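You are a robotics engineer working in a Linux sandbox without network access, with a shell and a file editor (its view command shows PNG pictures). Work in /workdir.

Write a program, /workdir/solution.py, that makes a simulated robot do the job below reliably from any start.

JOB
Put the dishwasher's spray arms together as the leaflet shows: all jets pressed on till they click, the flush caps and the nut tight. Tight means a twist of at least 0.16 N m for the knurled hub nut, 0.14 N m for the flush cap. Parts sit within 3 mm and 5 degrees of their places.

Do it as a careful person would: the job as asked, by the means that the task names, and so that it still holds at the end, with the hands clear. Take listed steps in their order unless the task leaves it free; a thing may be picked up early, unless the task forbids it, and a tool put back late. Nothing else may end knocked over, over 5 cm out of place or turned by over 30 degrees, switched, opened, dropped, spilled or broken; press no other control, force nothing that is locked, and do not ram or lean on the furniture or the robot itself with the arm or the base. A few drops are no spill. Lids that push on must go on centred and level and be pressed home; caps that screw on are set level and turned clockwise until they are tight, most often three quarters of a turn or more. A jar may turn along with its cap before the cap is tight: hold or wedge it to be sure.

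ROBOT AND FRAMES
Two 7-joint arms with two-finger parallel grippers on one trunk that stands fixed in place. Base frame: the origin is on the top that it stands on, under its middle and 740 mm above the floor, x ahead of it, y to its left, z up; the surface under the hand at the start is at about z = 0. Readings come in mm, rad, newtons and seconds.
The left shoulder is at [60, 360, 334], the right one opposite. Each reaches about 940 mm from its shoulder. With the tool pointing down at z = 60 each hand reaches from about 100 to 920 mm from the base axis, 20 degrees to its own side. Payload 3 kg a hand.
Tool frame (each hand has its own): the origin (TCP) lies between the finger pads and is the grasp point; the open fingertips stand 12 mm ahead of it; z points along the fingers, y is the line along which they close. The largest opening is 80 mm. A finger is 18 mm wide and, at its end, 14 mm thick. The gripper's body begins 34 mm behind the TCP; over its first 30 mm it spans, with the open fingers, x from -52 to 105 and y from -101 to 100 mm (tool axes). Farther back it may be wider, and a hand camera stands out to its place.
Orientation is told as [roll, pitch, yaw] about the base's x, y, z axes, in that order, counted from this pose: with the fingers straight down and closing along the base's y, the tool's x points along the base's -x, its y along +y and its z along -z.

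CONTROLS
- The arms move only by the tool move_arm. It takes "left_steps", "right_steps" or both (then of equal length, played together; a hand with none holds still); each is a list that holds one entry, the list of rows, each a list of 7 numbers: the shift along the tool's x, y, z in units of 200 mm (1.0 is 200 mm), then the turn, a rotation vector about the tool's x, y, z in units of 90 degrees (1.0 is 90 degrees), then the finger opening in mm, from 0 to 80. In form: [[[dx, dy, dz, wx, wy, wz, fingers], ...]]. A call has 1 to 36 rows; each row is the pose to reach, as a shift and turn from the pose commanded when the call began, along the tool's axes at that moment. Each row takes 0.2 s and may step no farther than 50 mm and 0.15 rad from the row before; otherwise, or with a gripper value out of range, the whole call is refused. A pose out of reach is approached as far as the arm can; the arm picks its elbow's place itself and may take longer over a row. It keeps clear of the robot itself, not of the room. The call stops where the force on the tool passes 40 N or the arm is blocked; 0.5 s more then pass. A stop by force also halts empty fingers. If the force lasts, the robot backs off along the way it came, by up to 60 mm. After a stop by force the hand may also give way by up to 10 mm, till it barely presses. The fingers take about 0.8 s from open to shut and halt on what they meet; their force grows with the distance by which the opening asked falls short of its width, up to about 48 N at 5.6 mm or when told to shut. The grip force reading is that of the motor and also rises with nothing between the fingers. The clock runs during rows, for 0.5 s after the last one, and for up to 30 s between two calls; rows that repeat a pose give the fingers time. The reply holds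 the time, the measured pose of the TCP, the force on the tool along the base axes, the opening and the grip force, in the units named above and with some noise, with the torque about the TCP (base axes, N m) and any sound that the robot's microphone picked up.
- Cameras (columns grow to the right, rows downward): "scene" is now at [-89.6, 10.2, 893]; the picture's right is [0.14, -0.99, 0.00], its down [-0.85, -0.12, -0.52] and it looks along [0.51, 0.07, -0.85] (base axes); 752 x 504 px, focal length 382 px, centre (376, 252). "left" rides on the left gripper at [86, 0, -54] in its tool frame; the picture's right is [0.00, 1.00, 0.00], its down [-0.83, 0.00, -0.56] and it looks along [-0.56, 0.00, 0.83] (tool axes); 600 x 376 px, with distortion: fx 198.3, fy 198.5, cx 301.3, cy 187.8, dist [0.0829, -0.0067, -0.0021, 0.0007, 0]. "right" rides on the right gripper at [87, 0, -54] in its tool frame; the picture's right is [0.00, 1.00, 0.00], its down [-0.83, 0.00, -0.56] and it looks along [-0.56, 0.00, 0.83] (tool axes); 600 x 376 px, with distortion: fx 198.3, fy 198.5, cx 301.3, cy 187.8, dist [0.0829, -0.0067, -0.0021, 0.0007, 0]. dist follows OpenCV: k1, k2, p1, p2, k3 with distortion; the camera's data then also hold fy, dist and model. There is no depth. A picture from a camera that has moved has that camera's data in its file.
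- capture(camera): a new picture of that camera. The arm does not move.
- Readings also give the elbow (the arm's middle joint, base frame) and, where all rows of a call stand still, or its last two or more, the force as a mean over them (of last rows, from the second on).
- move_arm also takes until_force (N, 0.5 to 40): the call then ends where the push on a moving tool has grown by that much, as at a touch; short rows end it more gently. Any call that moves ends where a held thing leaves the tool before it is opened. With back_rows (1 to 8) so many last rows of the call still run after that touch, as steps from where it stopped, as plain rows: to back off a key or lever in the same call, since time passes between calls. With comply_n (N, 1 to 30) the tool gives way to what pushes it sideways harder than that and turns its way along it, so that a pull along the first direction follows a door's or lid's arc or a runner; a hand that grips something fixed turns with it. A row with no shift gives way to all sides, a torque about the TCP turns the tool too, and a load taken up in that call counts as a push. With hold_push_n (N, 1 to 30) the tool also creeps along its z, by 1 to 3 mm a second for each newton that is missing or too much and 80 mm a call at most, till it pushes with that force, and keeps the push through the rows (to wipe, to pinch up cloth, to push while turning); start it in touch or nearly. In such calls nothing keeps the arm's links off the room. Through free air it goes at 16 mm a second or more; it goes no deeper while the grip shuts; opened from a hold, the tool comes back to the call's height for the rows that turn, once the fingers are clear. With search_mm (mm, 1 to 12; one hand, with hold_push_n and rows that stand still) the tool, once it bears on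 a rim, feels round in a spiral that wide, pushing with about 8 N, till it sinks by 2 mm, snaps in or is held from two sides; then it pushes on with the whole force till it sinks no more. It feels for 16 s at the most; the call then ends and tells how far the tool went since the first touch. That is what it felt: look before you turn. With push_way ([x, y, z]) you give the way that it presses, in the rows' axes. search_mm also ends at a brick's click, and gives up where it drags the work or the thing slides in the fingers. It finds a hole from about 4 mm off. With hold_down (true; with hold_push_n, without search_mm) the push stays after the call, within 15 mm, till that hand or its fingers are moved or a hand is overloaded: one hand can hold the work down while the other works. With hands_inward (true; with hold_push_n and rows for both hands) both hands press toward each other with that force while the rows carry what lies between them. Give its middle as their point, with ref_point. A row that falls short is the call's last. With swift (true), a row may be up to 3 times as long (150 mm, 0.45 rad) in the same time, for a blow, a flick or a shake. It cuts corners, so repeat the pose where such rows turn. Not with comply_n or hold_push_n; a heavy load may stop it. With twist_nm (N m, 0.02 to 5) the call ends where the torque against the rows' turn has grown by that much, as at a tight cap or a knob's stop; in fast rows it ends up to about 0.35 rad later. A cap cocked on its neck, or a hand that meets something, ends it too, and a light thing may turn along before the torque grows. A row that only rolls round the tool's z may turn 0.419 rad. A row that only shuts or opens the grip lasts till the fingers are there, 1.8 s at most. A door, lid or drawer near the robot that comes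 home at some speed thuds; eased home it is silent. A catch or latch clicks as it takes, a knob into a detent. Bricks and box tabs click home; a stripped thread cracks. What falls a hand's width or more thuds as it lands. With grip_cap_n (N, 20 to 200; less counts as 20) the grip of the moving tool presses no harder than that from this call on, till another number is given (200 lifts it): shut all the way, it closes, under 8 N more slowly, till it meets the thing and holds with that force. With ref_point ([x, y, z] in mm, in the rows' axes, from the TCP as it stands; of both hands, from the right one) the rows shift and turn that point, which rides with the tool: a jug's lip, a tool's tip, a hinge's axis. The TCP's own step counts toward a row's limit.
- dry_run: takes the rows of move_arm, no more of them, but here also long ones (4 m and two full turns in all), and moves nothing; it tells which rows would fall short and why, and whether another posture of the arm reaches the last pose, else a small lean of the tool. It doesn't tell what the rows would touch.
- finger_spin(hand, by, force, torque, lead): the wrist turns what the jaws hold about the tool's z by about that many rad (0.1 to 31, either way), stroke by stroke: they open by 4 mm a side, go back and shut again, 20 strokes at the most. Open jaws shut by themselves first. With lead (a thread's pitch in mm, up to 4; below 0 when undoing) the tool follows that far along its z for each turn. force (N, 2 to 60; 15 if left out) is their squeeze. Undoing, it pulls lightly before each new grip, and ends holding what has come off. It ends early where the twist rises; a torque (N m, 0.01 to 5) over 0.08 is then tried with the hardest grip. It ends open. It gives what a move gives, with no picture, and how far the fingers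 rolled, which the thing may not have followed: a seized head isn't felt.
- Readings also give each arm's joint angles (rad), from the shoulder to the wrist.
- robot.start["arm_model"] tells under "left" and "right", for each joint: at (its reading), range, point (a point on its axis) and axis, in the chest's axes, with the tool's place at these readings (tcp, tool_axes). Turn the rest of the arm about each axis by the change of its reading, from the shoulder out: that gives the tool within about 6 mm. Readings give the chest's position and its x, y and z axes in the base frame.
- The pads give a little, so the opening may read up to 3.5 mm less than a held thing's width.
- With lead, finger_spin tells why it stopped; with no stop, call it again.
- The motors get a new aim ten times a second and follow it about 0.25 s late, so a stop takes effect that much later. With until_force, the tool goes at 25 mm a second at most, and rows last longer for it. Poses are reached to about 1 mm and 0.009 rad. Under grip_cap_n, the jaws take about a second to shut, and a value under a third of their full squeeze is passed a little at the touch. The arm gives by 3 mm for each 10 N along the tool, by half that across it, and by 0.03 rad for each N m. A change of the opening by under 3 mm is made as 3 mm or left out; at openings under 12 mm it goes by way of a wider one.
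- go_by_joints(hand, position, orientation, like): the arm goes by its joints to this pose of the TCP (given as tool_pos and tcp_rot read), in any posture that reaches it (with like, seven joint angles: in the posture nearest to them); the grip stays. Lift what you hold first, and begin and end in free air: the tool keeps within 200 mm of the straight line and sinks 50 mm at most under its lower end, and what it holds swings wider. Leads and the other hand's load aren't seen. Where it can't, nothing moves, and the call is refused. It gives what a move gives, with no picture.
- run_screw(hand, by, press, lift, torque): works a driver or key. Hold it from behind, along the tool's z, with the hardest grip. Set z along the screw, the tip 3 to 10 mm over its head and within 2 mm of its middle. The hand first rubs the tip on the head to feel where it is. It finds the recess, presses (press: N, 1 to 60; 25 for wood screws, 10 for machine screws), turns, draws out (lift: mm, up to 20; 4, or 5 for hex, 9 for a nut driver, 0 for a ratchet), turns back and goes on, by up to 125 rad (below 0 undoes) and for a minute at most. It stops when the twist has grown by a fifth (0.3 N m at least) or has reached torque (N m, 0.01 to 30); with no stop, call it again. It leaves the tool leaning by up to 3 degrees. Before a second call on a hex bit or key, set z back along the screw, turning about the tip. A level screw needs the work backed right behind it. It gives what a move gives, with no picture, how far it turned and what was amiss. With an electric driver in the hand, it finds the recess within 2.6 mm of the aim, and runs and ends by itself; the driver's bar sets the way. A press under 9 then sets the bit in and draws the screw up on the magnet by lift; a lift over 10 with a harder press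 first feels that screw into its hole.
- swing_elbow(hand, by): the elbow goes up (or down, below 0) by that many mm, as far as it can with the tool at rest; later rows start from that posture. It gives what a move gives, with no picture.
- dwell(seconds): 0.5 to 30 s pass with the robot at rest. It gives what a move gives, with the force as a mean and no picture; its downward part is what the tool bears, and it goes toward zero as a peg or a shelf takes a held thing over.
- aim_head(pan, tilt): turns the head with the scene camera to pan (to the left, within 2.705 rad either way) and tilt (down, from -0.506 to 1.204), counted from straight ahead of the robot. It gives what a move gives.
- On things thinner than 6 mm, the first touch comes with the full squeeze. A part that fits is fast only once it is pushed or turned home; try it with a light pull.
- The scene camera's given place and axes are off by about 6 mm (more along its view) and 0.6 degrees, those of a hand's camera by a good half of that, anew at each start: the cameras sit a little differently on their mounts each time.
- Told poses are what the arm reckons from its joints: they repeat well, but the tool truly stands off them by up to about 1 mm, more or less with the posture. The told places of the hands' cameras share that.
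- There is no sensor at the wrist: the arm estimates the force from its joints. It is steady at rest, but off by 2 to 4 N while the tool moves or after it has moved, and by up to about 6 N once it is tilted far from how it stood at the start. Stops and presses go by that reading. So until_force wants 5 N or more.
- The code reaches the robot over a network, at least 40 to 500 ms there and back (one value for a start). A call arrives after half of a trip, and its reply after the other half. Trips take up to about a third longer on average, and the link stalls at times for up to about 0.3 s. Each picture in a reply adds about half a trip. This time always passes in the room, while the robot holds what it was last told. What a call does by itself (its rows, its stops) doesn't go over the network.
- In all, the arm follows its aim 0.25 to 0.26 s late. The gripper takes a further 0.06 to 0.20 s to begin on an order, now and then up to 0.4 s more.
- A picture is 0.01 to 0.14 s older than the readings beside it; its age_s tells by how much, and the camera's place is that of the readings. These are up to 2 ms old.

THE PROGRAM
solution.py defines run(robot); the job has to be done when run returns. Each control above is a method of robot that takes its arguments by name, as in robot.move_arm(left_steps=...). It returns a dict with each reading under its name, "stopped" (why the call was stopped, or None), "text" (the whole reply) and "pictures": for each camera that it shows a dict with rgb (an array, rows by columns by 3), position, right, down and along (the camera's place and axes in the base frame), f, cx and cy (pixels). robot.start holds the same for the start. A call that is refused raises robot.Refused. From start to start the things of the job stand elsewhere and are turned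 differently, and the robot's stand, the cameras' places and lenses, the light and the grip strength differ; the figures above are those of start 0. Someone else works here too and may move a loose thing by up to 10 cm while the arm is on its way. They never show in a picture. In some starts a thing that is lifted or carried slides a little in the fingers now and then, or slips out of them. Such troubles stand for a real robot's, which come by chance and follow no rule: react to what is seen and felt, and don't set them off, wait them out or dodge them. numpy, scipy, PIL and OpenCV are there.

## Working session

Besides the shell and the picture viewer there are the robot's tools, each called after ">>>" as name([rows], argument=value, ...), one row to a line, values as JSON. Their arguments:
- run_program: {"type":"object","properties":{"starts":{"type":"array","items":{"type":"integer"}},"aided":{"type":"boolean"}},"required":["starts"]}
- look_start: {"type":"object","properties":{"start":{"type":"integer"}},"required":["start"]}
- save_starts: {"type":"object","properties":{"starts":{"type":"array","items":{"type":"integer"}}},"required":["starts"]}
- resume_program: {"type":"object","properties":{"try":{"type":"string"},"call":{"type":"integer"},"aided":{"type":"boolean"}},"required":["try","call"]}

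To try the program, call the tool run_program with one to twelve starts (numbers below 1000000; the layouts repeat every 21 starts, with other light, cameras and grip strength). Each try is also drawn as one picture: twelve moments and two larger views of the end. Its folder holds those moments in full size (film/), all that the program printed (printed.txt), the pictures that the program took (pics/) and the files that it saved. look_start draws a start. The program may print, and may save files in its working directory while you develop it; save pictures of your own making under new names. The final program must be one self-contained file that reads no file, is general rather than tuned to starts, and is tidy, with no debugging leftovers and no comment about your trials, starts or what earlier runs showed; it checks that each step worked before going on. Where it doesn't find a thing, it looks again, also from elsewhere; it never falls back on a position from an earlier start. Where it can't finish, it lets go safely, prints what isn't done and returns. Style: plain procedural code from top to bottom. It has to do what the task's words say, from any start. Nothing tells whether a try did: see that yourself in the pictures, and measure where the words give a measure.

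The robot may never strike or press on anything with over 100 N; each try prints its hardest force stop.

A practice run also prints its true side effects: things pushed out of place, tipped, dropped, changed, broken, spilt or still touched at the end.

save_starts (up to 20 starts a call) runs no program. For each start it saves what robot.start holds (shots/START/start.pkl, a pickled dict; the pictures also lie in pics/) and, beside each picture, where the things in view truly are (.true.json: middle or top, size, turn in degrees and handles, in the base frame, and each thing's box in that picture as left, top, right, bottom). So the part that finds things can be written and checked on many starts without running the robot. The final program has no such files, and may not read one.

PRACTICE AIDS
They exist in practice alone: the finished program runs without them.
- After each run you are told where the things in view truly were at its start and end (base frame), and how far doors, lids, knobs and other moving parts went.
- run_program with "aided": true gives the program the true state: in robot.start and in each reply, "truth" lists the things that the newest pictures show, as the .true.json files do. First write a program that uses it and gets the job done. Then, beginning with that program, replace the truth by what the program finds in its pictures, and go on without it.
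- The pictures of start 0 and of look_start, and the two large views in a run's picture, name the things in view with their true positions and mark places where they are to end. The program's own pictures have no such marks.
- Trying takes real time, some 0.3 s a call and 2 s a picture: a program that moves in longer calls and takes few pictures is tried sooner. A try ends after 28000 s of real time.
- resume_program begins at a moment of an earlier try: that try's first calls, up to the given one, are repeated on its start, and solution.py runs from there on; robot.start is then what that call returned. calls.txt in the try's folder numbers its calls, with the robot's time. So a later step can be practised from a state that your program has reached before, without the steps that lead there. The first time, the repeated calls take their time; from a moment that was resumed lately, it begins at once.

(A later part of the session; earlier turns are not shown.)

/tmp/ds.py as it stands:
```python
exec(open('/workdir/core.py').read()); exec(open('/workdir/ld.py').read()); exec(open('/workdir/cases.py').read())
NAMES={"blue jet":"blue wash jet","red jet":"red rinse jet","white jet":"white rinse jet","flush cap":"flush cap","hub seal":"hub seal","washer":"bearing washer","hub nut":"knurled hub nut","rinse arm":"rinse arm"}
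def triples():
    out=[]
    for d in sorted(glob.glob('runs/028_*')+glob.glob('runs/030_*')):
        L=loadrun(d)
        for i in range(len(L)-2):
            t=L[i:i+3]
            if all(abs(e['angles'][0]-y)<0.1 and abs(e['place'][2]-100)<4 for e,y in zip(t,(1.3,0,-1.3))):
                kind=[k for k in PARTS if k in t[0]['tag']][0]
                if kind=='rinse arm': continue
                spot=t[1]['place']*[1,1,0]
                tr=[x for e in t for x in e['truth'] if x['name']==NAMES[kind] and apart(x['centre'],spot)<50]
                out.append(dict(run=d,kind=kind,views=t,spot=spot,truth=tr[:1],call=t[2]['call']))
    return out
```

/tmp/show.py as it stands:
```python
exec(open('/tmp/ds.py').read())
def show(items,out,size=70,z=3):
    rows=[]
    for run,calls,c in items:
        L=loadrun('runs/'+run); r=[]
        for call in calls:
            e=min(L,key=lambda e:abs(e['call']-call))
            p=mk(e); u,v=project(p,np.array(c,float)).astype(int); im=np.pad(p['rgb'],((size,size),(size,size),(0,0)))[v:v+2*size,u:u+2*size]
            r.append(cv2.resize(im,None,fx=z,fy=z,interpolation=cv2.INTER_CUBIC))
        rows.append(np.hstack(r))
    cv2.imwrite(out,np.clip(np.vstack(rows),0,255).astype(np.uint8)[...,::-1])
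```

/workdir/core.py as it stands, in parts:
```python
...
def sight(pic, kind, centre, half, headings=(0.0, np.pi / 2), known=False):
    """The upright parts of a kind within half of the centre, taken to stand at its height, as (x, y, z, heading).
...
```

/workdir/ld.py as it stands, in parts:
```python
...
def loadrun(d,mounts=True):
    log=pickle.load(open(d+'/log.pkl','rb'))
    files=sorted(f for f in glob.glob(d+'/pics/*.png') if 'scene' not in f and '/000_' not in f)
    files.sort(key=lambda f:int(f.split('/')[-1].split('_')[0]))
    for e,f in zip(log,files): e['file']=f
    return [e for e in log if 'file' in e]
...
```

```bash
cd /workdir && grep -n -A70 'put on the hub seal' runs/033_start69/printed.txt | cut -c1-230 | head -170
```

```text
211:[  581.8 #452] ===== put on the hub seal (cpu 26)
212-[  590.0 #459] closer hub seal [ 326.14 -260.11   12.  ] tri [ 326.18 -260.01   11.85] 0.09
213-[  593.4 #460] lower  right [ 326.14 -260.11   36.4 ] [0.   0.08 0.  ] -> -0.50 p=[ 326.7 -259.2   35.9] F=[1.0, 0.9, -0.5] Tz=0.03 w=43.4 gf=0.0
214-[  594.1 #462] closer hub seal [ 326.14 -260.11   12.  ] tri [ 326.15 -260.2    12.62] 0.52
215-[  595.9 #463] lower  right [ 326.14 -260.11   24.4 ] [0.   0.08 0.  ] -> -0.50 p=[ 325.8 -260.5   23.9] F=[0.6, 0.3, -1.0] Tz=-0.01 w=43.4 gf=0.0
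216-[  597.6 #464] fingers  right 0 -> None p=[ 325.8 -260.5   24. ] F=[0.4, 0.7, -0.4] Tz=-0.01 w=27.9 gf=20.7
217-[  597.6 #464] grasp  right hub seal [ 326.14 -260.11   12.  ] [ 326.14 -260.11   24.4 ] [0.   0.08 0.  ] -> True 
218-[  599.4 #465] INJECT hub seal row 2 of 12 from [ 325.7 -260.5  110.7]
219:put on the hub seal: the hub seal slipped out of the fingers
220-[  609.8 #469] JOINTS right [0.581, -0.644, -0.681, 2.885, -0.531, 0.862, 0.382] -> [-0.07, -0.531, 0.063, 2.909, 0.038, 0.766, -0.035] [383.4, -365.5, 219.8] None
221-[  612.9 #471] locate_arm  right 0 -> ({..},{..}) arm=[443.6 104.8] 92.4
222-[  616.6 #472] lower  right [443.6  104.76  50.4 ] [0. 0. 0.] -> 0.90 p=[443.8 104.6  51.3] F=[1.4, 0.4, 0.1] Tz=0.03 w=22.0 gf=0.0
223-[  618.8 #473] lower  right [443.6  104.76  40.4 ] [0. 0. 0.] -> 0.10 p=[443.7 105.1  40.5] F=[-0.3, -0.1, 1.4] Tz=0.12 w=22.0 gf=0.3
224-[  618.8 #473] feel_top  right [443.6  104.76  32.  ] 22 -> -3.90 p=[443.7 105.1  40.5] F=[-0.3, -0.1, 1.4] Tz=0.12 w=22.0 gf=0.3
225:put on the hub seal: its top is -3.9 mm off the height it should have
226-[  679.1 #525] fit [407.7 161.2  50.3] [ 8. 77.] score 0.26
227-[  679.1 #525] fit [419.4 119.3  69. ] [171. 157.] score 0.23
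228-[  679.1 #525] fit [420.  158.   26.1] [ 2. 74.] score 0.19
229-[  679.1 #525] examine  right hub seal [410.5  126.26  12.  ] -> () TRUE []
230-[  697.3 #531] fit [ 355.  -183.7   37.9] [-89. 133.] score 0.26
231-[  697.3 #531] fit [ 410.1 -224.    45.8] [147. 139.] score 0.17
232-[  697.3 #531] fit [ 329.5 -183.9   43.7] [151. 107.] score 0.19
233-[  697.3 #531] examine  right hub seal [ 371.5  -195.74   12.  ] -> () TRUE [([352.0, -181.0, 26.0], 14)]
234-[  713.9 #537] fit [ 352.8 -176.6   40.5] [-157.  131.] score 0.25
235-[  713.9 #537] fit [ 365.8 -188.3   16. ] [-117.  119.] score 0.22
236-[  713.9 #537] fit [ 343.2 -170.7   49.1] [ 4. 86.] score 0.18
237-[  713.9 #537] examine  right hub seal [ 357.   -173.74   12.  ] -> () TRUE [([352.0, -181.0, 26.0], 14)]
238-[  730.8 #543] fit [ 381.5 -261.3   10.4] [149. 165.] score 0.63
239-[  730.8 #543] fit [ 358.9 -263.8   12.7] [-77. 141.] score 0.32
240-[  730.8 #543] fit [ 409.8 -230.9   54. ] [-130.  140.] score 0.17
241-[  730.8 #543] examine  right hub seal [ 385.5  -267.24   12.  ] -> (([ 381.48 -261.25   10.41],[0. 0. 1.])) TRUE []
242-[  730.8 #543] recover  right hub seal -> None 
243-[  754.0 #557] SWING left [-0.483, -0.192, 0.815, 2.871, 0.347, 0.426, 0.005] -> [-0.482, -0.192, 0.813, 2.871, 0.351, 0.426, 0.003] [400.9, 274.6, 130.5]
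244-[  756.0 #560] SWING left [-0.461, -0.145, 0.932, 2.817, 0.274, 0.426, 0.211] -> [-0.459, -0.143, 0.927, 2.819, 0.279, 0.424, 0.204] [399.3, 214.6, 129.5]
245:put on the hub seal: the hub seal is no longer where it was seen
246:put on the hub seal: the hub seal is no longer where it was seen
247:put on the hub seal: the hub seal is no longer where it was seen
248:put on the hub seal: the hub seal is no longer where it was seen
249:put on the hub seal: the hub seal is no longer where it was seen
250:put on the hub seal: the hub seal is no longer where it was seen
251:put on the hub seal: the hub seal is no longer where it was seen
252:put on the hub seal: the hub seal is no longer where it was seen
253:Not done: put on the hub seal; put on the rinse arm; put on the washer; put on the hub nut; tighten the hub nut; press on the white jet at -72 mm; press on the white jet at 72 mm; press on the red jet at 124 mm; press on the r
```

```bash
cd /workdir && cat > /tmp/a.py <<'E'
exec(open('/tmp/show.py').read())
L=loadrun('runs/033_start69')
for e in L:
    if 543<e['call']<580: print(e['call'],e['hand'],e['place'].round(),e['file'])
for e in L:
    if e['call'] in (558,561):
        p=mk(e); x,y=e['place'][:2]
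        print(sight(p,'hub seal',np.array([x+30,y,4.0]),(140,130)))
        print([(t['name'],t['centre']) for t in e['truth']])
E
python3 /tmp/a.py
```

```text
545 right [414. 105. 130.] runs/033_start69/pics/594_right.png
547 right [400. 104. 130.] runs/033_start69/pics/596_right.png
549 right [530. 105. 130.] runs/033_start69/pics/598_right.png
551 right [399. -66. 129.] runs/033_start69/pics/600_right.png
553 right [400.  -5. 130.] runs/033_start69/pics/602_right.png
556 left [401. 274. 131.] runs/033_start69/pics/606_left.png
559 left [399. 214. 130.] runs/033_start69/pics/609_left.png
563 right [530. -65. 129.] runs/033_start69/pics/613_right.png
565 right [530.  -5. 130.] runs/033_start69/pics/615_right.png
568 left [531. 275. 131.] runs/033_start69/pics/618_left.png
570 left [530. 215. 130.] runs/033_start69/pics/620_left.png
573 right [291. 105. 130.] runs/033_start69/pics/623_right.png
575 right [ 399. -237.  130.] runs/033_start69/pics/625_right.png
578 left [399. 444. 130.] runs/033_start69/pics/628_left.png
```

```bash
cd /workdir && cat > /tmp/a.py <<'E'
exec(open('/tmp/show.py').read())
L=loadrun('runs/033_start69')
for e in L:
    if 575<e['call']<620:
        p=mk(e); x,y=e['place'][:2]
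        print(e['call'],e['hand'],e['place'].round(),e['file'], sight(p,'hub seal',np.array([x+30,y,4.0]),(140,130)))
E
python3 /tmp/a.py
```

```text
578 left [399. 444. 130.] runs/033_start69/pics/628_left.png []
581 right [ 530. -235.  131.] runs/033_start69/pics/631_right.png [array([452.53, -87.66,   4.  ,   0.  ])]
583 right [ 531. -175.  130.] runs/033_start69/pics/633_right.png [array([452.68, -89.83,   4.  ,   0.  ])]
585 right [451. -92.  95.] runs/033_start69/pics/635_right.png [array([ 470.77, -104.73,    4.  ,    0.  ])]
588 right [453. -94. 129.] runs/033_start69/pics/639_right.png [array([ 465.43, -104.11,    4.  ,    0.  ])]
590 right [452. -34. 130.] runs/033_start69/pics/641_right.png [array([ 465.52, -113.37,    4.  ,    0.  ])]
592 right [400. -64. 130.] runs/033_start69/pics/643_right.png [array([ 474.21, -109.03,    4.  ,    0.  ]), array([ 355.29, -194.99,    4.  ,    0.  ])]
594 right [400.  -5. 130.] runs/033_start69/pics/645_right.png []
596 right [530. -66. 131.] runs/033_start69/pics/647_right.png [array([ 452.91, -108.34,    4.  ,    0.  ])]
598 right [529.  -4. 130.] runs/033_start69/pics/649_right.png [array([ 452.63, -113.1 ,    4.  ,    0.  ])]
600 right [ 399. -235.  129.] runs/033_start69/pics/651_right.png []
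602 right [ 531. -235.  130.] runs/033_start69/pics/653_right.png [array([452.4 , -87.16,   4.  ,   0.  ])]
604 right [ 530. -175.  130.] runs/033_start69/pics/655_right.png [array([452.86, -90.51,   4.  ,   0.  ])]
606 right [452. -95.  96.] runs/033_start69/pics/657_right.png [array([ 470.1 , -104.05,    4.  ,    0.  ])]
609 right [452. -97. 129.] runs/033_start69/pics/660_right.png [array([ 465.34, -103.5 ,    4.  ,    0.  ])]
611 right [453. -34. 130.] runs/033_start69/pics/662_right.png [array([ 464.99, -113.74,    4.  ,    0.  ])]
613 right [400. -65. 130.] runs/033_start69/pics/664_right.png [array([ 473.63, -109.11,    4.  ,    0.  ]), array([ 354.45, -194.27,    4.  ,    0.  ])]
615 right [400.  -6. 130.] runs/033_start69/pics/666_right.png []
617 right [529. -64. 131.] runs/033_start69/pics/668_right.png [array([ 453.09, -108.78,    4.  ,    0.  ])]
619 right [530.  -6. 129.] runs/033_start69/pics/670_right.png [array([ 452.59, -113.38,    4.  ,    0.  ])]
```

```bash
cd /workdir && grep -n -A90 'put on the hub seal (cpu' runs/033_start70/printed.txt | cut -c1-230 | head -70;  grep -n -A50 'put on the washer (cpu' runs/033_start73/printed.txt | cut -c1-230 | head -45; grep -n -A70 'put on the washer (cpu' runs/033_start72/printed.txt | cut -c1-200 | head -75
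```

```text
216:[  650.8 #441] ===== put on the hub seal (cpu 25)
217-[  658.8 #448] closer hub seal [ 326.98 -260.68   12.  ] tri [ 327.44 -260.83   11.42] 0.16
218-[  662.9 #449] lower  right [ 326.98 -260.68   36.4 ] [0.   0.08 0.  ] -> -0.10 p=[ 327.  -260.4   36.3] F=[0.7, 1.4, 0.4] Tz=-0.05 w=43.3 gf=0.0
219-[  662.9 #450] closer hub seal [ 326.98 -260.68   12.  ] tri [ 327.38 -260.71   11.95] 0.32
220-[  664.9 #451] lower  right [ 326.98 -260.68   24.4 ] [0.   0.08 0.  ] -> -0.70 p=[ 327.3 -260.8   23.7] F=[0.1, 1.4, 0.2] Tz=0.06 w=43.3 gf=0.1
221-[  666.8 #452] fingers  right 0 -> None p=[ 327.5 -260.7   23.9] F=[0.6, 1.6, 0.8] Tz=0.07 w=27.8 gf=16.5
222-[  666.8 #452] grasp  right hub seal [ 326.98 -260.68   12.  ] [ 326.98 -260.68   24.4 ] [0.   0.08 0.  ] -> True 
223-[  668.2 #453] INJECT hub seal row 2 of 12 from [ 327.5 -261.7  110.2]
224-put on the hub seal: the hub seal slipped out of the fingers
225-[  679.8 #457] locate_arm  right 0 -> ({..},{..}) arm=[471.4 125.8] 89.2
226-[  683.7 #458] lower  right [471.43 125.75  50.4 ] [0. 0. 0.] -> 0.90 p=[472.1 125.2  51.3] F=[1.9, 2.0, 1.4] Tz=-0.05 w=21.8 gf=0.0
227-[  686.0 #459] lower  right [471.43 125.75  40.4 ] [0. 0. 0.] -> -0.30 p=[471.2 125.3  40.1] F=[1.3, 2.3, 1.8] Tz=0.02 w=21.8 gf=0.2
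228-[  686.0 #459] feel_top  right [471.43 125.75  32.  ] 22 -> -4.30 p=[471.2 125.3  40.1] F=[1.3, 2.3, 1.8] Tz=0.02 w=21.8 gf=0.2
229-put on the hub seal: its top is -4.3 mm off the height it should have
230-[  724.2 #489] JOINTS right [0.588, -0.62, -0.616, 2.89, -0.476, 0.84, 0.407] -> [0.03, -0.529, 0.021, 2.911, 0.009, 0.763, 0.049] [383.0, -345.0, 219.8] None
231-[  754.2 #513] fit [469.4 308.8  45.5] [132. 125.] score 0.25
232-[  754.2 #513] fit [451.3 337.8  62.1] [-2. 94.] score 0.24
233-[  754.2 #513] fit [458.1 296.2  41. ] [-6. 96.] score 0.23
234-[  754.2 #513] examine  left hub seal [480.   330.75  12.  ] -> () TRUE []
235-[  773.9 #520] fit [ 356.9 -158.6   23.2] [-112.  177.] score 0.29
236-[  773.9 #520] fit [ 349.  -167.    44.3] [148. 123.] score 0.22
237-[  773.9 #520] fit [ 315.4 -195.6   20.6] [ 88. 105.] score 0.21
238-[  773.9 #520] examine  right hub seal [ 357.   -155.75   12.  ] -> () TRUE [([359.0, -153.0, 11.0], 162)]
239-[  792.3 #526] fit [ 382.3 -261.3   11.6] [-140.  165.] score 0.61
240-[  792.3 #526] fit [ 412.5 -239.3   58.8] [-133.  140.] score 0.18
241-[  792.3 #526] fit [ 418.8 -295.7   43.1] [141. 134.] score 0.12
242-[  792.3 #526] examine  right hub seal [ 385.5  -267.25   12.  ] -> (([ 382.33 -261.26   11.61],[0. 0. 1.])) TRUE []
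243-[  792.3 #526] recover  right hub seal -> None 
244-[  821.5 #542] SWING left [-0.499, -0.175, 0.932, 2.84, 0.337, 0.426, 0.122] -> [-0.497, -0.173, 0.929, 2.84, 0.342, 0.424, 0.115] [400.1, 236.0, 129.9]
245-[  847.3 #559] closer hub seal [ 358.21 -154.97   12.  ] tri [ 357.49 -154.36   12.79] 0.87
246-[  852.6 #561] lower  right [ 358.21 -154.97   36.4 ] [0. 0. 0.] -> 2.70 p=[ 357.9 -155.2   39.1] F=[1.0, 1.2, 0.3] Tz=-0.2 w=42.9 gf=0.0
247-put on the hub seal: the hub seal is no longer where it was seen
248-[  870.3 #579] closer hub seal [ 359.15 -155.71   12.  ] tri [ 357.69 -154.75   13.87] 1.22
249-[  875.5 #581] lower  right [ 359.15 -155.71   36.4 ] [0. 0. 0.] -> 2.90 p=[ 359.2 -155.1   39.3] F=[1.7, 1.7, 1.1] Tz=-0.05 w=42.9 gf=0.1
250-put on the hub seal: the hub seal is no longer where it was seen
251-[  889.4 #595] closer hub seal [ 359.07 -155.59   12.  ] tri [ 358.82 -154.63   11.53] 0.87
252-[  894.8 #597] lower  right [ 359.07 -155.59   36.4 ] [0. 0. 0.] -> 2.70 p=[ 359.9 -155.4   39.1] F=[1.7, 1.4, 1.6] Tz=-0.07 w=42.9 gf=0.0
253-put on the hub seal: the hub seal is no longer where it was seen
254-[  902.7 #605] SWING right [-0.201, -0.047, 0.827, 2.84, 0.119, 0.337, 0.513] -> [-0.201, -0.047, 0.827, 2.841, 0.119, 0.337, 0.513] [359.7, -155.5, 109.3]
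255-[  908.3 #609] SWING right [-0.155, -0.15, 0.824, 2.84, 0.265, 0.417, 0.429] -> [-0.154, -0.148, 0.822, 2.841, 0.269, 0.412, 0.424] [359.2, -154.2, 128.8]
256-[  910.9 #612] SWING right [-0.182, -0.033, 0.923, 2.728, 0.059, 0.44, 0.689] -> [-0.18, -0.033, 0.923, 2.73, 0.065, 0.436, 0.682] [357.4, -93.8, 129.9]
257-[  912.1 #614] closer hub seal [ 358.34 -154.52   12.  ] tri [ 358.01 -154.36   12.71] 0.32
258-[  917.3 #616] lower  right [ 358.34 -154.52   36.4 ] [0. 0. 0.] -> 2.80 p=[ 357.6 -154.9   39.2] F=[1.7, 2.3, -0.6] Tz=0.01 w=42.9 gf=0.1
259-put on the hub seal: the hub seal is no longer where it was seen
260-[  925.0 #624] SWING right [-0.483, -0.089, 1.147, 2.841, 0.251, 0.342, 0.422] -> [-0.483, -0.087, 1.147, 2.841, 0.25, 0.344, 0.422] [358.6, -154.0, 110.8]
261-[  931.1 #628] SWING right [-0.417, -0.218, 1.127, 2.827, 0.45, 0.456, 0.293] -> [-0.047, -0.14, 0.703, 2.841, 0.216, 0.419, 0.454] [358.1, -154.6, 129.6]
262-[  933.9 #632] closer hub seal [ 359.03 -154.29   12.  ] tri [ 358.01 -154.28   12.85] 1.49
263-[  939.3 #634] lower  right [ 359.03 -154.29   36.4 ] [0. 0. 0.] -> 2.60 p=[ 359.3 -154.3   39. ] F=[1.5, 0.8, 1.3] Tz=-0.01 w=42.9 gf=0.1
264-put on the hub seal: the hub seal is no longer where it was seen
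265-[  946.8 #642] SWING right [-0.248, -0.056, 0.883, 2.836, 0.133, 0.346, 0.513] -> [-0.248, -0.054, 0.881, 2.836, 0.133, 0.346, 0.513] [359.8, -153.3, 110.9]
266-[  952.5 #646] SWING right [-0.223, -0.169, 0.906, 2.84, 0.311, 0.428, 0.393] -> [-0.222, -0.168, 0.901, 2.84, 0.316, 0.424, 0.386] [358.0, -154.7, 129.9]
267-[  955.0 #649] SWING right [-0.279, -0.04, 1.025, 2.731, 0.082, 0.433, 0.665] -> [-0.279, -0.04, 1.023, 2.733, 0.087, 0.431, 0.658] [358.2, -95.2, 130.2]
268-[  956.2 #651] closer hub seal [ 363.49 -153.63    0.  ] tri [ 364.04 -153.72   -0.57] 0.17
269-[  961.5 #653] lower  right [ 363.49 -153.63   24.4 ] [0. 0. 0.] -> 14.70 p=[ 364.1 -153.9   39.1] F=[-0.2, 0.8, 1.4] Tz=-0.01 w=42.9 gf=0.1
270-put on the hub seal: something is in the way over the hub seal
271-[  964.0 #655] SWING right [-0.426, -0.051, 1.052, 2.833, 0.134, 0.33, 0.496] -> [-0.426, -0.051, 1.052, 2.833, 0.126, 0.332, 0.503] [364.2, -154.3, 109.6]
272-[  969.8 #659] SWING right [-0.339, -0.159, 1.011, 2.817, 0.311, 0.431, 0.387] -> [-0.337, -0.159, 1.005, 2.819, 0.316, 0.429, 0.38] [365.7, -153.8, 129.5]
273-[  972.5 #662] SWING right [-0.4, -0.03, 1.133, 2.717, 0.07, 0.436, 0.667] -> [-0.401, -0.024, 1.133, 2.717, 0.061, 0.433, 0.672] [363.6, -93.6, 130.4]
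274-[  974.0 #664] closer hub seal [ 359.01 -154.     12.  ] tri [ 357.98 -153.75   13.54] 0.43
275-[  979.3 #666] lower  right [ 359.01 -154.     36.4 ] [0. 0. 0.] -> 2.50 p=[ 358.9 -154.    38.9] F=[1.2, 0.3, 0.9] Tz=0.02 w=42.9 gf=0.1
276-[  983.2 #671] closer hub seal [ 359.01 -154.     12.  ] tri [ 357.61 -153.28   14.1 ] 0.68
277-[  984.7 #672] EVENT {'stopped': 'stopped in row 2 (right hand): the force on the tool passed its limit at 44 N (the readings are from after the stop); the commanded pose is now the measured one'} [359.2, -153.7, 38.4] [-3.2, 
278-[  984.7 #672] lower  right [ 359.01 -154.     24.4 ] [0. 0. 0.] -> 14.00 p=[ 359.2 -153.7   38.4] F=[-3.2, 1.2, 14.8] Tz=-0.13 w=42.9 gf=0.2
279-[  985.6 #673] grasp  right hub seal [ 359.01 -154.     12.  ] [ 359.01 -154.     24.4 ] [0. 0. 0.] -> False 
280-put on the hub seal: the grip missed the hub seal
281-[  988.2 #675] SWING right [-0.469, -0.075, 1.122, 2.84, 0.206, 0.34, 0.457] -> [-0.469, -0.075, 1.122, 2.84, 0.199, 0.342, 0.463] [359.2, -154.3, 110.2]
282-[  994.7 #679] SWING right [-0.342, -0.19, 1.038, 2.829, 0.377, 0.443, 0.346] -> [0.283, -0.113, 0.347, 2.843, 0.091, 0.41, 0.545] [358.3, -153.1, 129.6]
283-[  997.4 #683] closer hub seal [ 360.8  -152.82    8.06] tri [ 360.12 -153.22    8.76] 1.13
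284-[ 1002.7 #685] lower  right [ 360.8  -152.82   32.46] [0. 0. 0.] -> 6.44 p=[ 361.  -153.1   38.9] F=[1.8, -0.5, 3.0] Tz=-0.15 w=42.9 gf=0.0
285-put on the hub seal: something is in the way over the hub seal
244:[  771.6 #513] ===== put on the washer (cpu 31)
245-[  779.5 #519] closer washer [ 416.78 -265.24   12.  ] tri [ 416.33 -265.25   12.46] 0.19
246-[  783.5 #520] lower  right [ 416.78 -265.24   36.4 ] [0. 0. 0.] -> -0.80 p=[ 417.6 -264.6   35.6] F=[1.0, 0.0, -2.5] Tz=0.04 w=37.4 gf=0.1
247-[  787.2 #524] closer washer [ 416.78 -265.24   12.  ] tri [ 416.3  -265.29   12.56] 0.22
248-[  789.4 #525] lower  right [ 416.78 -265.24   24.4 ] [0. 0. 0.] -> -0.60 p=[ 417.2 -265.5   23.8] F=[1.6, 0.0, -2.0] Tz=0.0 w=37.4 gf=0.2
249-[  790.9 #526] fingers  right 0 -> None p=[ 417.2 -265.6   23.8] F=[1.4, -0.1, -1.8] Tz=-0.01 w=29.2 gf=18.8
250-[  790.9 #526] grasp  right washer [ 416.78 -265.24   12.  ] [ 416.78 -265.24   24.4 ] [0. 0. 0.] -> True 
251-[  792.3 #527] INJECT washer row 2 of 12 from [ 417.  -265.6  110.1]
252-[  797.3 #528] EVENT {'heard': 'thud'} [454.5, 121.6, 108.7] [-0.2, 0.5, -0.8] 0.0
253-put on the washer: the washer slipped out of the fingers
254-[  804.5 #531] locate_arm  right 0 -> ({..},{..}) arm=[453.  121.2] 94.8
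255-[  808.5 #532] lower  right [452.97 121.24  70.4 ] [0. 0. 0.] -> -0.40 p=[451.5 122.   70. ] F=[1.0, -0.8, -0.8] Tz=0.2 w=22.1 gf=0.0
256-[  810.6 #533] lower  right [452.97 121.24  60.4 ] [0. 0. 0.] -> 0.00 p=[452.6 121.3  60.4] F=[0.6, -0.9, -0.9] Tz=0.25 w=22.1 gf=0.0
257-[  810.6 #533] feel_top  right [452.97 121.24  52.  ] 22 -> -4.00 p=[452.6 121.3  60.4] F=[0.6, -0.9, -0.9] Tz=0.25 w=22.1 gf=0.0
258-put on the washer: its top is -4.0 mm off the height it should have
259-[  852.4 #562] JOINTS right [0.637, -0.644, -0.686, 2.887, -0.529, 0.852, 0.429] -> [0.033, -0.525, 0.003, 2.908, 0.003, 0.757, 0.04] [385.3, -347.9, 220.3] None
260-[  886.7 #587] fit [ 425.3 -166.6    6.1] [166. 176.] score 0.82
261-[  886.7 #587] fit [ 406.4 -167.    13.7] [ 6. 83.] score 0.13
262-[  886.7 #587] fit [ 439.6 -163.9   14.6] [24. 62.] score 0.15
263-[  886.7 #587] examine  right washer [ 423.   -167.76   12.  ] -> (([ 425.29 -166.61    6.1 ],[0. 0. 1.])) TRUE [([425.0, -167.0, 6.0], 0)]
264-[  886.7 #587] recover  right washer -> None 
265-[  908.2 #599] closer washer [ 425.96 -166.82    4.  ] tri [ 424.41 -166.85    6.18] 0.18
266-[  912.4 #600] lower  right [ 425.96 -166.82   28.4 ] [0. 0. 0.] -> 0.40 p=[ 426.6 -167.1   28.8] F=[2.6, 0.6, -1.9] Tz=-0.06 w=38.1 gf=0.1
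267-[  914.4 #603] closer washer [ 425.96 -166.82    4.  ] tri [ 424.53 -167.      5.41] 0.5
268-[  917.6 #605] lower  right [ 425.96 -166.82   16.4 ] [0. 0. 0.] -> 7.70 p=[ 425.8 -166.8   24.1] F=[0.9, -0.8, -1.4] Tz=0.13 w=38.1 gf=0.1
269-[  918.6 #606] grasp  right washer [ 425.96 -166.82    4.  ] [ 425.96 -166.82   16.4 ] [0. 0. 0.] -> False 
270-[  919.6 #607] lower  right [ 425.96 -166.82   25.1 ] [0. 0. 0.] -> 0.60 p=[ 425.8 -166.4   25.7] F=[1.0, -1.1, -2.0] Tz=0.05 w=38.1 gf=0.0
271-[  919.6 #607] grasp  right washer [ 425.96 -166.82    4.  ] [ 425.96 -166.82   25.1 ] [0. 0. 0.] -> False 
272-put on the washer: the grip missed the washer
273-[  929.2 #615] closer washer [ 426.31 -166.84    4.  ] tri [ 425.19 -166.76    5.74] 0.13
274-[  934.2 #616] lower  right [ 426.31 -166.84   28.4 ] [0. 0. 0.] -> 0.30 p=[ 426.3 -166.4   28.7] F=[0.0, 0.6, -2.6] Tz=0.07 w=38.1 gf=0.0
275-[  938.0 #621] closer washer [ 426.31 -166.84    4.  ] tri [ 426.04 -166.85    4.07] 0.32
276-[  941.2 #623] lower  right [ 426.31 -166.84   16.4 ] [0. 0. 0.] -> 7.60 p=[ 426.5 -166.4   24. ] F=[1.3, 0.6, -1.9] Tz=0.06 w=38.1 gf=0.1
277-[  942.2 #624] grasp  right washer [ 426.31 -166.84    4.  ] [ 426.31 -166.84   16.4 ] [0. 0. 0.] -> False 
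278-[  943.2 #625] lower  right [ 426.31 -166.84   25.1 ] [0. 0. 0.] -> 0.40 p=[ 425.9 -167.3   25.5] F=[1.9, 1.5, -1.8] Tz=-0.01 w=38.1 gf=0.0
279-[  943.2 #625] grasp  right washer [ 426.31 -166.84    4.  ] [ 426.31 -166.84   25.1 ] [0. 0. 0.] -> False 
280-put on the washer: the grip missed the washer
281-[  952.1 #633] closer washer [ 426.5 -166.5    4. ] tri [ 425.38 -166.6     5.8 ] 0.1
282-[  956.3 #634] lower  right [ 426.5 -166.5   28.4] [0. 0. 0.] -> 0.30 p=[ 426.9 -166.7   28.7] F=[1.6, -0.6, -2.9] Tz=0.02 w=38.1 gf=0.1
283-[  960.1 #639] closer washer [ 426.5 -166.5    4. ] tri [ 426.31 -166.75    3.95] 0.35
284-[  963.5 #641] lower  right [ 426.5 -166.5   16.4] [0. 0. 0.] -> 7.80 p=[ 427.  -166.3   24.2] F=[-0.1, -1.4, -1.9] Tz=-0.09 w=38.1 gf=0.0
285-[  964.5 #642] grasp  right washer [ 426.5 -166.5    4. ] [ 426.5 -166.5   16.4] [0. 0. 0.] -> False 
286-[  965.4 #643] lower  right [ 426.5 -166.5   25.1] [0. 0. 0.] -> -0.50 p=[ 425.4 -166.4   24.6] F=[-0.1, -0.6, -3.7] Tz=-0.04 w=38.1 gf=0.1
287-[  965.4 #643] grasp  right washer [ 426.5 -166.5    4. ] [ 426.5 -166.5   25.1] [0. 0. 0.] -> False 
288-put on the washer: the grip missed the washer
265:[  769.6 #571] ===== put on the washer (cpu 38)
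266-[  776.7 #577] closer washer [ 398.4  -260.23   12.  ] tri [ 397.72 -260.25   13.14] 0.06
267-[  780.4 #578] lower  right [ 398.4  -260.23   36.4 ] [0. 0. 0.] -> -0.40 p=[ 398.3 -260.2   36. ] F=[0.6, -2.1, 0.1] Tz=0.08 w=37.6 gf=0.0
268-[  780.4 #579] closer washer [ 398.4  -260.23   12.  ] tri [ 397.94 -260.27   12.62] 0.2
269-[  782.1 #580] lower  right [ 398.4  -260.23   24.4 ] [0. 0. 0.] -> 0.00 p=[ 398.8 -260.1   24.4] F=[-0.6, -2.0, 1.5] Tz=0.06 w=37.6 gf=0.0
270-[  783.5 #581] fingers  right 0 -> None p=[ 398.8 -260.    24.5] F=[-0.8, -2.0, 1.7] Tz=0.07 w=29.0 gf=20.2
271-[  783.5 #581] grasp  right washer [ 398.4  -260.23   12.  ] [ 398.4  -260.23   24.4 ] [0. 0. 0.] -> True 
272-[  783.5 #581] INJECT washer row 2 of 3 from [ 398.8 -260.    24.5]
273-put on the washer: the washer slipped out of the fingers
274-[  794.5 #585] JOINTS right [0.625, -0.644, -0.7, 2.882, -0.538, 0.857, 0.407] -> [-0.037, -0.529, 0.052, 2.909, 0.042, 0.757, -0.021] [384.7, -357.2, 219.8] None
275-[  854.4 #635] fit [ 397.3 -257.7   13.9] [-177.  178.] score 0.93
276-[  854.4 #635] fit [ 375.6 -260.9   17.3] [ 95. 102.] score 0.36
277-[  854.4 #635] fit [ 415.7 -256.8   17.2] [-1. 80.] score 0.22
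278-[  854.4 #635] examine  right washer [ 399.  -256.3   12. ] -> (([ 397.26 -257.71   13.93],[0. 0. 1.]),([ 375.61 -260.85   17.28],[ 0.09 -0.97  0.21])) TRUE [([398.0, -258.0, 14.0], 0)]
279-[  865.9 #638] lower  right [ 375.61 -260.85   48.76] [-1.48  0.    0.  ] -> -0.16 p=[ 376.4 -261.3   48.6] F=[0.7, -0.6, 1.3] Tz=0.25 w=38.0 gf=0.0
280-[  873.1 #644] lower  right [ 375.61 -260.85   14.59] [-1.48  0.    0.  ] -> 13.51 p=[ 376.1 -261.    28.1] F=[-0.5, -1.1, 1.6] Tz=-0.05 w=38.0 gf=0.2
281-[  874.0 #645] grasp  right washer [ 375.61 -260.85    2.19] [ 375.61 -260.85   14.59] [-1.48  0.    0.  ] -> False 
282-[  881.1 #648] lower  right [ 375.61 -260.85   48.76] [0.09 0.   0.  ] -> 0.24 p=[ 376.  -260.4   49. ] F=[1.3, -0.8, -1.5] Tz=0.12 w=18.5 gf=0.1
283-[  885.9 #651] lower  right [ 375.61 -260.85   14.59] [0.09 0.   0.  ] -> 9.71 p=[ 375.7 -260.7   24.3] F=[0.7, -1.0, 1.1] Tz=0.03 w=18.5 gf=0.0
284-[  886.7 #652] grasp  right washer [ 375.61 -260.85    2.19] [ 375.61 -260.85   14.59] [0.09 0.   0.  ] -> False 
285-[  892.8 #655] lower  right [ 375.61 -260.85   48.76] [-0.69  0.    0.  ] -> -0.06 p=[ 375.4 -261.    48.7] F=[-0.6, -0.1, 2.6] Tz=0.18 w=32.4 gf=0.0
286-[  896.6 #657] lower  right [ 375.61 -260.85   14.59] [-0.69  0.    0.  ] -> 13.41 p=[ 376.1 -260.6   28. ] F=[0.3, 0.1, 2.0] Tz=-0.02 w=32.4 gf=0.0
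287-[  897.5 #658] grasp  right washer [ 375.61 -260.85    2.19] [ 375.61 -260.85   14.59] [-0.69  0.    0.  ] -> False 
288-[  904.7 #661] lower  right [ 375.61 -260.85   48.76] [0.88 0.   0.  ] -> -0.76 p=[ 376.  -261.5   48. ] F=[1.1, -1.3, 0.9] Tz=0.13 w=32.4 gf=0.1
289-[  911.8 #667] lower  right [ 375.61 -260.85   14.59] [0.88 0.   0.  ] -> 13.41 p=[ 376.  -260.6   28. ] F=[0.0, -1.1, 0.6] Tz=0.19 w=32.4 gf=0.5
290-[  912.6 #668] grasp  right washer [ 375.61 -260.85    2.19] [ 375.61 -260.85   14.59] [0.88 0.   0.  ] -> False 
291-[  921.5 #671] lower  right [ 375.15 -255.87   48.76] [-1.48  0.    0.  ] -> 0.34 p=[ 374.5 -255.6   49.1] F=[0.0, -1.8, 0.3] Tz=0.14 w=38.4 gf=0.0
292-[  928.5 #677] lower  right [ 375.15 -255.87   14.59] [-1.48  0.    0.  ] -> 13.51 p=[ 375.6 -256.    28.1] F=[-0.7, -2.7, 1.6] Tz=0.03 w=38.4 gf=0.2
293-[  929.3 #678] grasp  right washer [ 375.61 -260.85    2.19] [ 375.15 -255.87   14.59] [-1.48  0.    0.  ] -> False 
294-[  936.9 #681] lower  right [ 370.64 -261.31   48.76] [0.09 0.   0.  ] -> -0.46 p=[ 370.3 -261.4   48.3] F=[-0.2, -1.3, 1.2] Tz=-0.02 w=18.5 gf=0.1
295-[  940.8 #683] lower  right [ 370.64 -261.31   14.59] [0.09 0.   0.  ] -> 9.61 p=[ 370.8 -261.7   24.2] F=[-0.2, -1.0, 3.9] Tz=0.07 w=18.5 gf=0.5
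296-[  941.6 #684] grasp  right washer [ 375.61 -260.85    2.19] [ 370.64 -261.31   14.59] [0.09 0.   0.  ] -> False 
297-[  947.5 #687] lower  right [ 371.77 -257.66   48.76] [-0.69  0.    0.  ] -> 0.94 p=[ 371.1 -257.6   49.7] F=[-0.7, -2.2, 1.4] Tz=0.07 w=32.4 gf=0.0
298-[  954.6 #693] lower  right [ 371.77 -257.66   14.59] [-0.69  0.    0.  ] -> 13.51 p=[ 371.5 -257.6   28.1] F=[0.0, 0.4, 0.2] Tz=0.06 w=32.4 gf=0.1
299-[  955.4 #694] grasp  right washer [ 375.61 -260.85    2.19] [ 371.77 -257.66   14.59] [-0.69  0.    0.  ] -> False 
300-[  962.5 #697] lower  right [ 372.42 -264.7    48.76] [0.88 0.   0.  ] -> -0.66 p=[ 371.5 -264.8   48.1] F=[0.0, 0.5, 0.7] Tz=0.04 w=32.4 gf=0.0
301-[  967.8 #701] lower  right [ 372.42 -264.7    14.59] [0.88 0.   0.  ] -> 13.51 p=[ 372.9 -264.4   28.1] F=[-0.8, -1.0, 1.0] Tz=0.02 w=32.2 gf=0.1
302-[  968.6 #702] grasp  right washer [ 375.61 -260.85    2.19] [ 372.42 -264.7    14.59] [0.88 0.   0.  ] -> False 
303-[  976.9 #705] lower  right [ 376.07 -265.83   48.76] [-1.48  0.    0.  ] -> 0.54 p=[ 376.9 -266.1   49.3] F=[0.8, -2.2, 0.7] Tz=0.15 w=38.4 gf=0.1
304-[  981.3 #708] lower  right [ 376.07 -265.83   14.59] [-1.48  0.    0.  ] -> 13.51 p=[ 376.6 -265.2   28.1] F=[0.9, -2.5, 1.6] Tz=-0.11 w=38.4 gf=0.5
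305-[  982.2 #709] grasp  right washer [ 375.61 -260.85    2.19] [ 376.07 -265.83   14.59] [-1.48  0.    0.  ] -> False 
306-[  989.3 #712] lower  right [ 380.59 -260.39   48.76] [0.09 0.   0.  ] -> 0.04 p=[ 381.3 -260.6   48.8] F=[0.9, -2.1, 1.8] Tz=0.0 w=18.3 gf=0.0
307-[  996.3 #718] lower  right [ 380.59 -260.39   14.59] [0.09 0.   0.  ] -> 13.71 p=[ 380.4 -260.5   28.3] F=[1.1, -0.4, 1.2] Tz=0.09 w=18.3 gf=0.0
308-[  997.1 #719] grasp  right washer [ 375.61 -260.85    2.19] [ 380.59 -260.39   14.59] [0.09 0.   0.  ] -> False 
309-[ 1003.1 #722] lower  right [ 379.46 -264.05   48.76] [-0.69  0.    0.  ] -> -0.56 p=[ 379.2 -264.    48.2] F=[2.0, -1.6, 1.2] Tz=0.13 w=32.2 gf=0.1
310-[ 1006.8 #724] lower  right [ 379.46 -264.05   14.59] [-0.69  0.    0.  ] -> 13.41 p=[ 379.9 -264.1   28. ] F=[0.8, -0.7, 1.5] Tz=0.19 w=32.2 gf=0.1
311-[ 1007.6 #725] grasp  right washer [ 375.61 -260.85    2.19] [ 379.46 -264.05   14.59] [-0.69  0.    0.  ] -> False 
312-[ 1014.9 #728] lower  right [ 378.81 -257.01   48.76] [0.88 0.   0.  ] -> 0.04 p=[ 378.8 -257.5   48.8] F=[1.6, -1.7, 1.8] Tz=0.04 w=32.2 gf=0.0
313-[ 1021.9 #734] lower  right [ 378.81 -257.01   14.59] [0.88 0.   0.  ] -> 13.41 p=[ 379.9 -256.9   28. ] F=[0.8, -1.1, 1.5] Tz=-0.04 w=32.4 gf=0.1
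314-[ 1022.7 #735] grasp  right washer [ 375.61 -260.85    2.19] [ 378.81 -257.01   14.59] [0.88 0.   0.  ] -> False 
315-put on the washer: the fingers find no room beside the fallen washer
316-[ 1025.9 #737] SWING right [1.119, -0.148, -0.904, 2.915, -0.356, 0.34, 0.559] -> [1.122, -0.147, -0.908, 2.915, -0.351, 0.34, 0.552] [379.6, -257.0, 110.0]
317-[ 1030.4 #740] JOINTS right [0.73, -0.71, -0.815, 2.876, -0.656, 0.908, 0.492] -> [-0.049, -0.534, 0.068, 2.915, 0.047, 0.75, -0.024] [384.4, -357.1, 219.8] None
318-[ 1090.8 #790] fit [ 394.2 -261.3   13.3] [146. 179.] score 0.93
319-[ 1090.8 #790] fit [ 392.1 -251.6   31.7] [-86.  98.] score 0.29
320-[ 1090.8 #790] fit [ 409.3 -263.1   22.4] [161. 121.] score 0.25
321-[ 1090.8 #790] examine  right washer [ 396.  -259.3   12. ] -> (([ 394.19 -261.34   13.27],[0. 0. 1.])) TRUE [([394.0, -262.0, 14.0], 0)]
322-[ 1090.8 #790] recover  right washer -> None 
323-[ 1103.4 #796] closer washer [ 394.72 -261.67   12.  ] tri [ 394.53 -261.72   12.22] 0.09
324-[ 1107.0 #797] lower  right [ 394.72 -261.67   36.4 ] [0. 0. 0.] -> 0.10 p=[ 394.6 -260.9   36.5] F=[-0.6, -1.8, 2.1] Tz=0.0 w=38.4 gf=0.1
325-[ 1110.5 #802] closer washer [ 394.72 -261.67   12.  ] tri [ 394.57 -261.64   12.11] 0.15
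326-[ 1112.3 #803] lower  right [ 394.72 -261.67   24.4 ] [0. 0. 0.] -> -0.50 p=[ 394.8 -261.3   23.9] F=[0.5, -0.2, 1.5] Tz=0.22 w=38.4 gf=0.0
327-[ 1113.8 #804] fingers  right 0 -> None p=[ 394.8 -261.2   23.7] F=[0.3, -0.1, 1.5] Tz=0.19 w=29.0 gf=20.0
328-[ 1113.8 #804] grasp  right washer [ 394.72 -261.67   12.  ] [ 394.72 -261.67   24.4 ] [0. 0. 0.] -> True 
329-[ 1118.8 #807] HELD bearing washer true-assumed [-0.5 -0.3 -0.2] tilt 0
330-[ 1118.8 #807] locate_arm  right 0 -> ({..},{..}) arm=[446.3 112.7] 93.1
331-[ 1118.8 #807] check_load {..} right -> [-1.01  0.54] 
332-[ 1122.8 #808] lower  right [446.37 112.4   64.2 ] [0. 0. 0.] -> 0.20 p=[446.8 113.3  64.4] F=[-1.0, -1.5, -0.6] Tz=-0.01 w=29.0 gf=20.0
333-[ 1126.3 #813] HELD bearing washer true-assumed [-0.7 -0.5  0.3] tilt 0
334-[ 1127.5 #814] lower  right [446.37 112.4   60.7 ] [0. 0. 0.] -> 0.60 p=[446.5 112.4  61.3] F=[0.1, -0.8, 1.2] Tz=0.03 w=29.0 gf=20.1
335-[ 1129.1 #815] fingers  right 37.00 -> None p=[446.3 112.6  61. ] F=[0.2, -1.1, 0.3] Tz=0.05 w=37.1 gf=0.1
```

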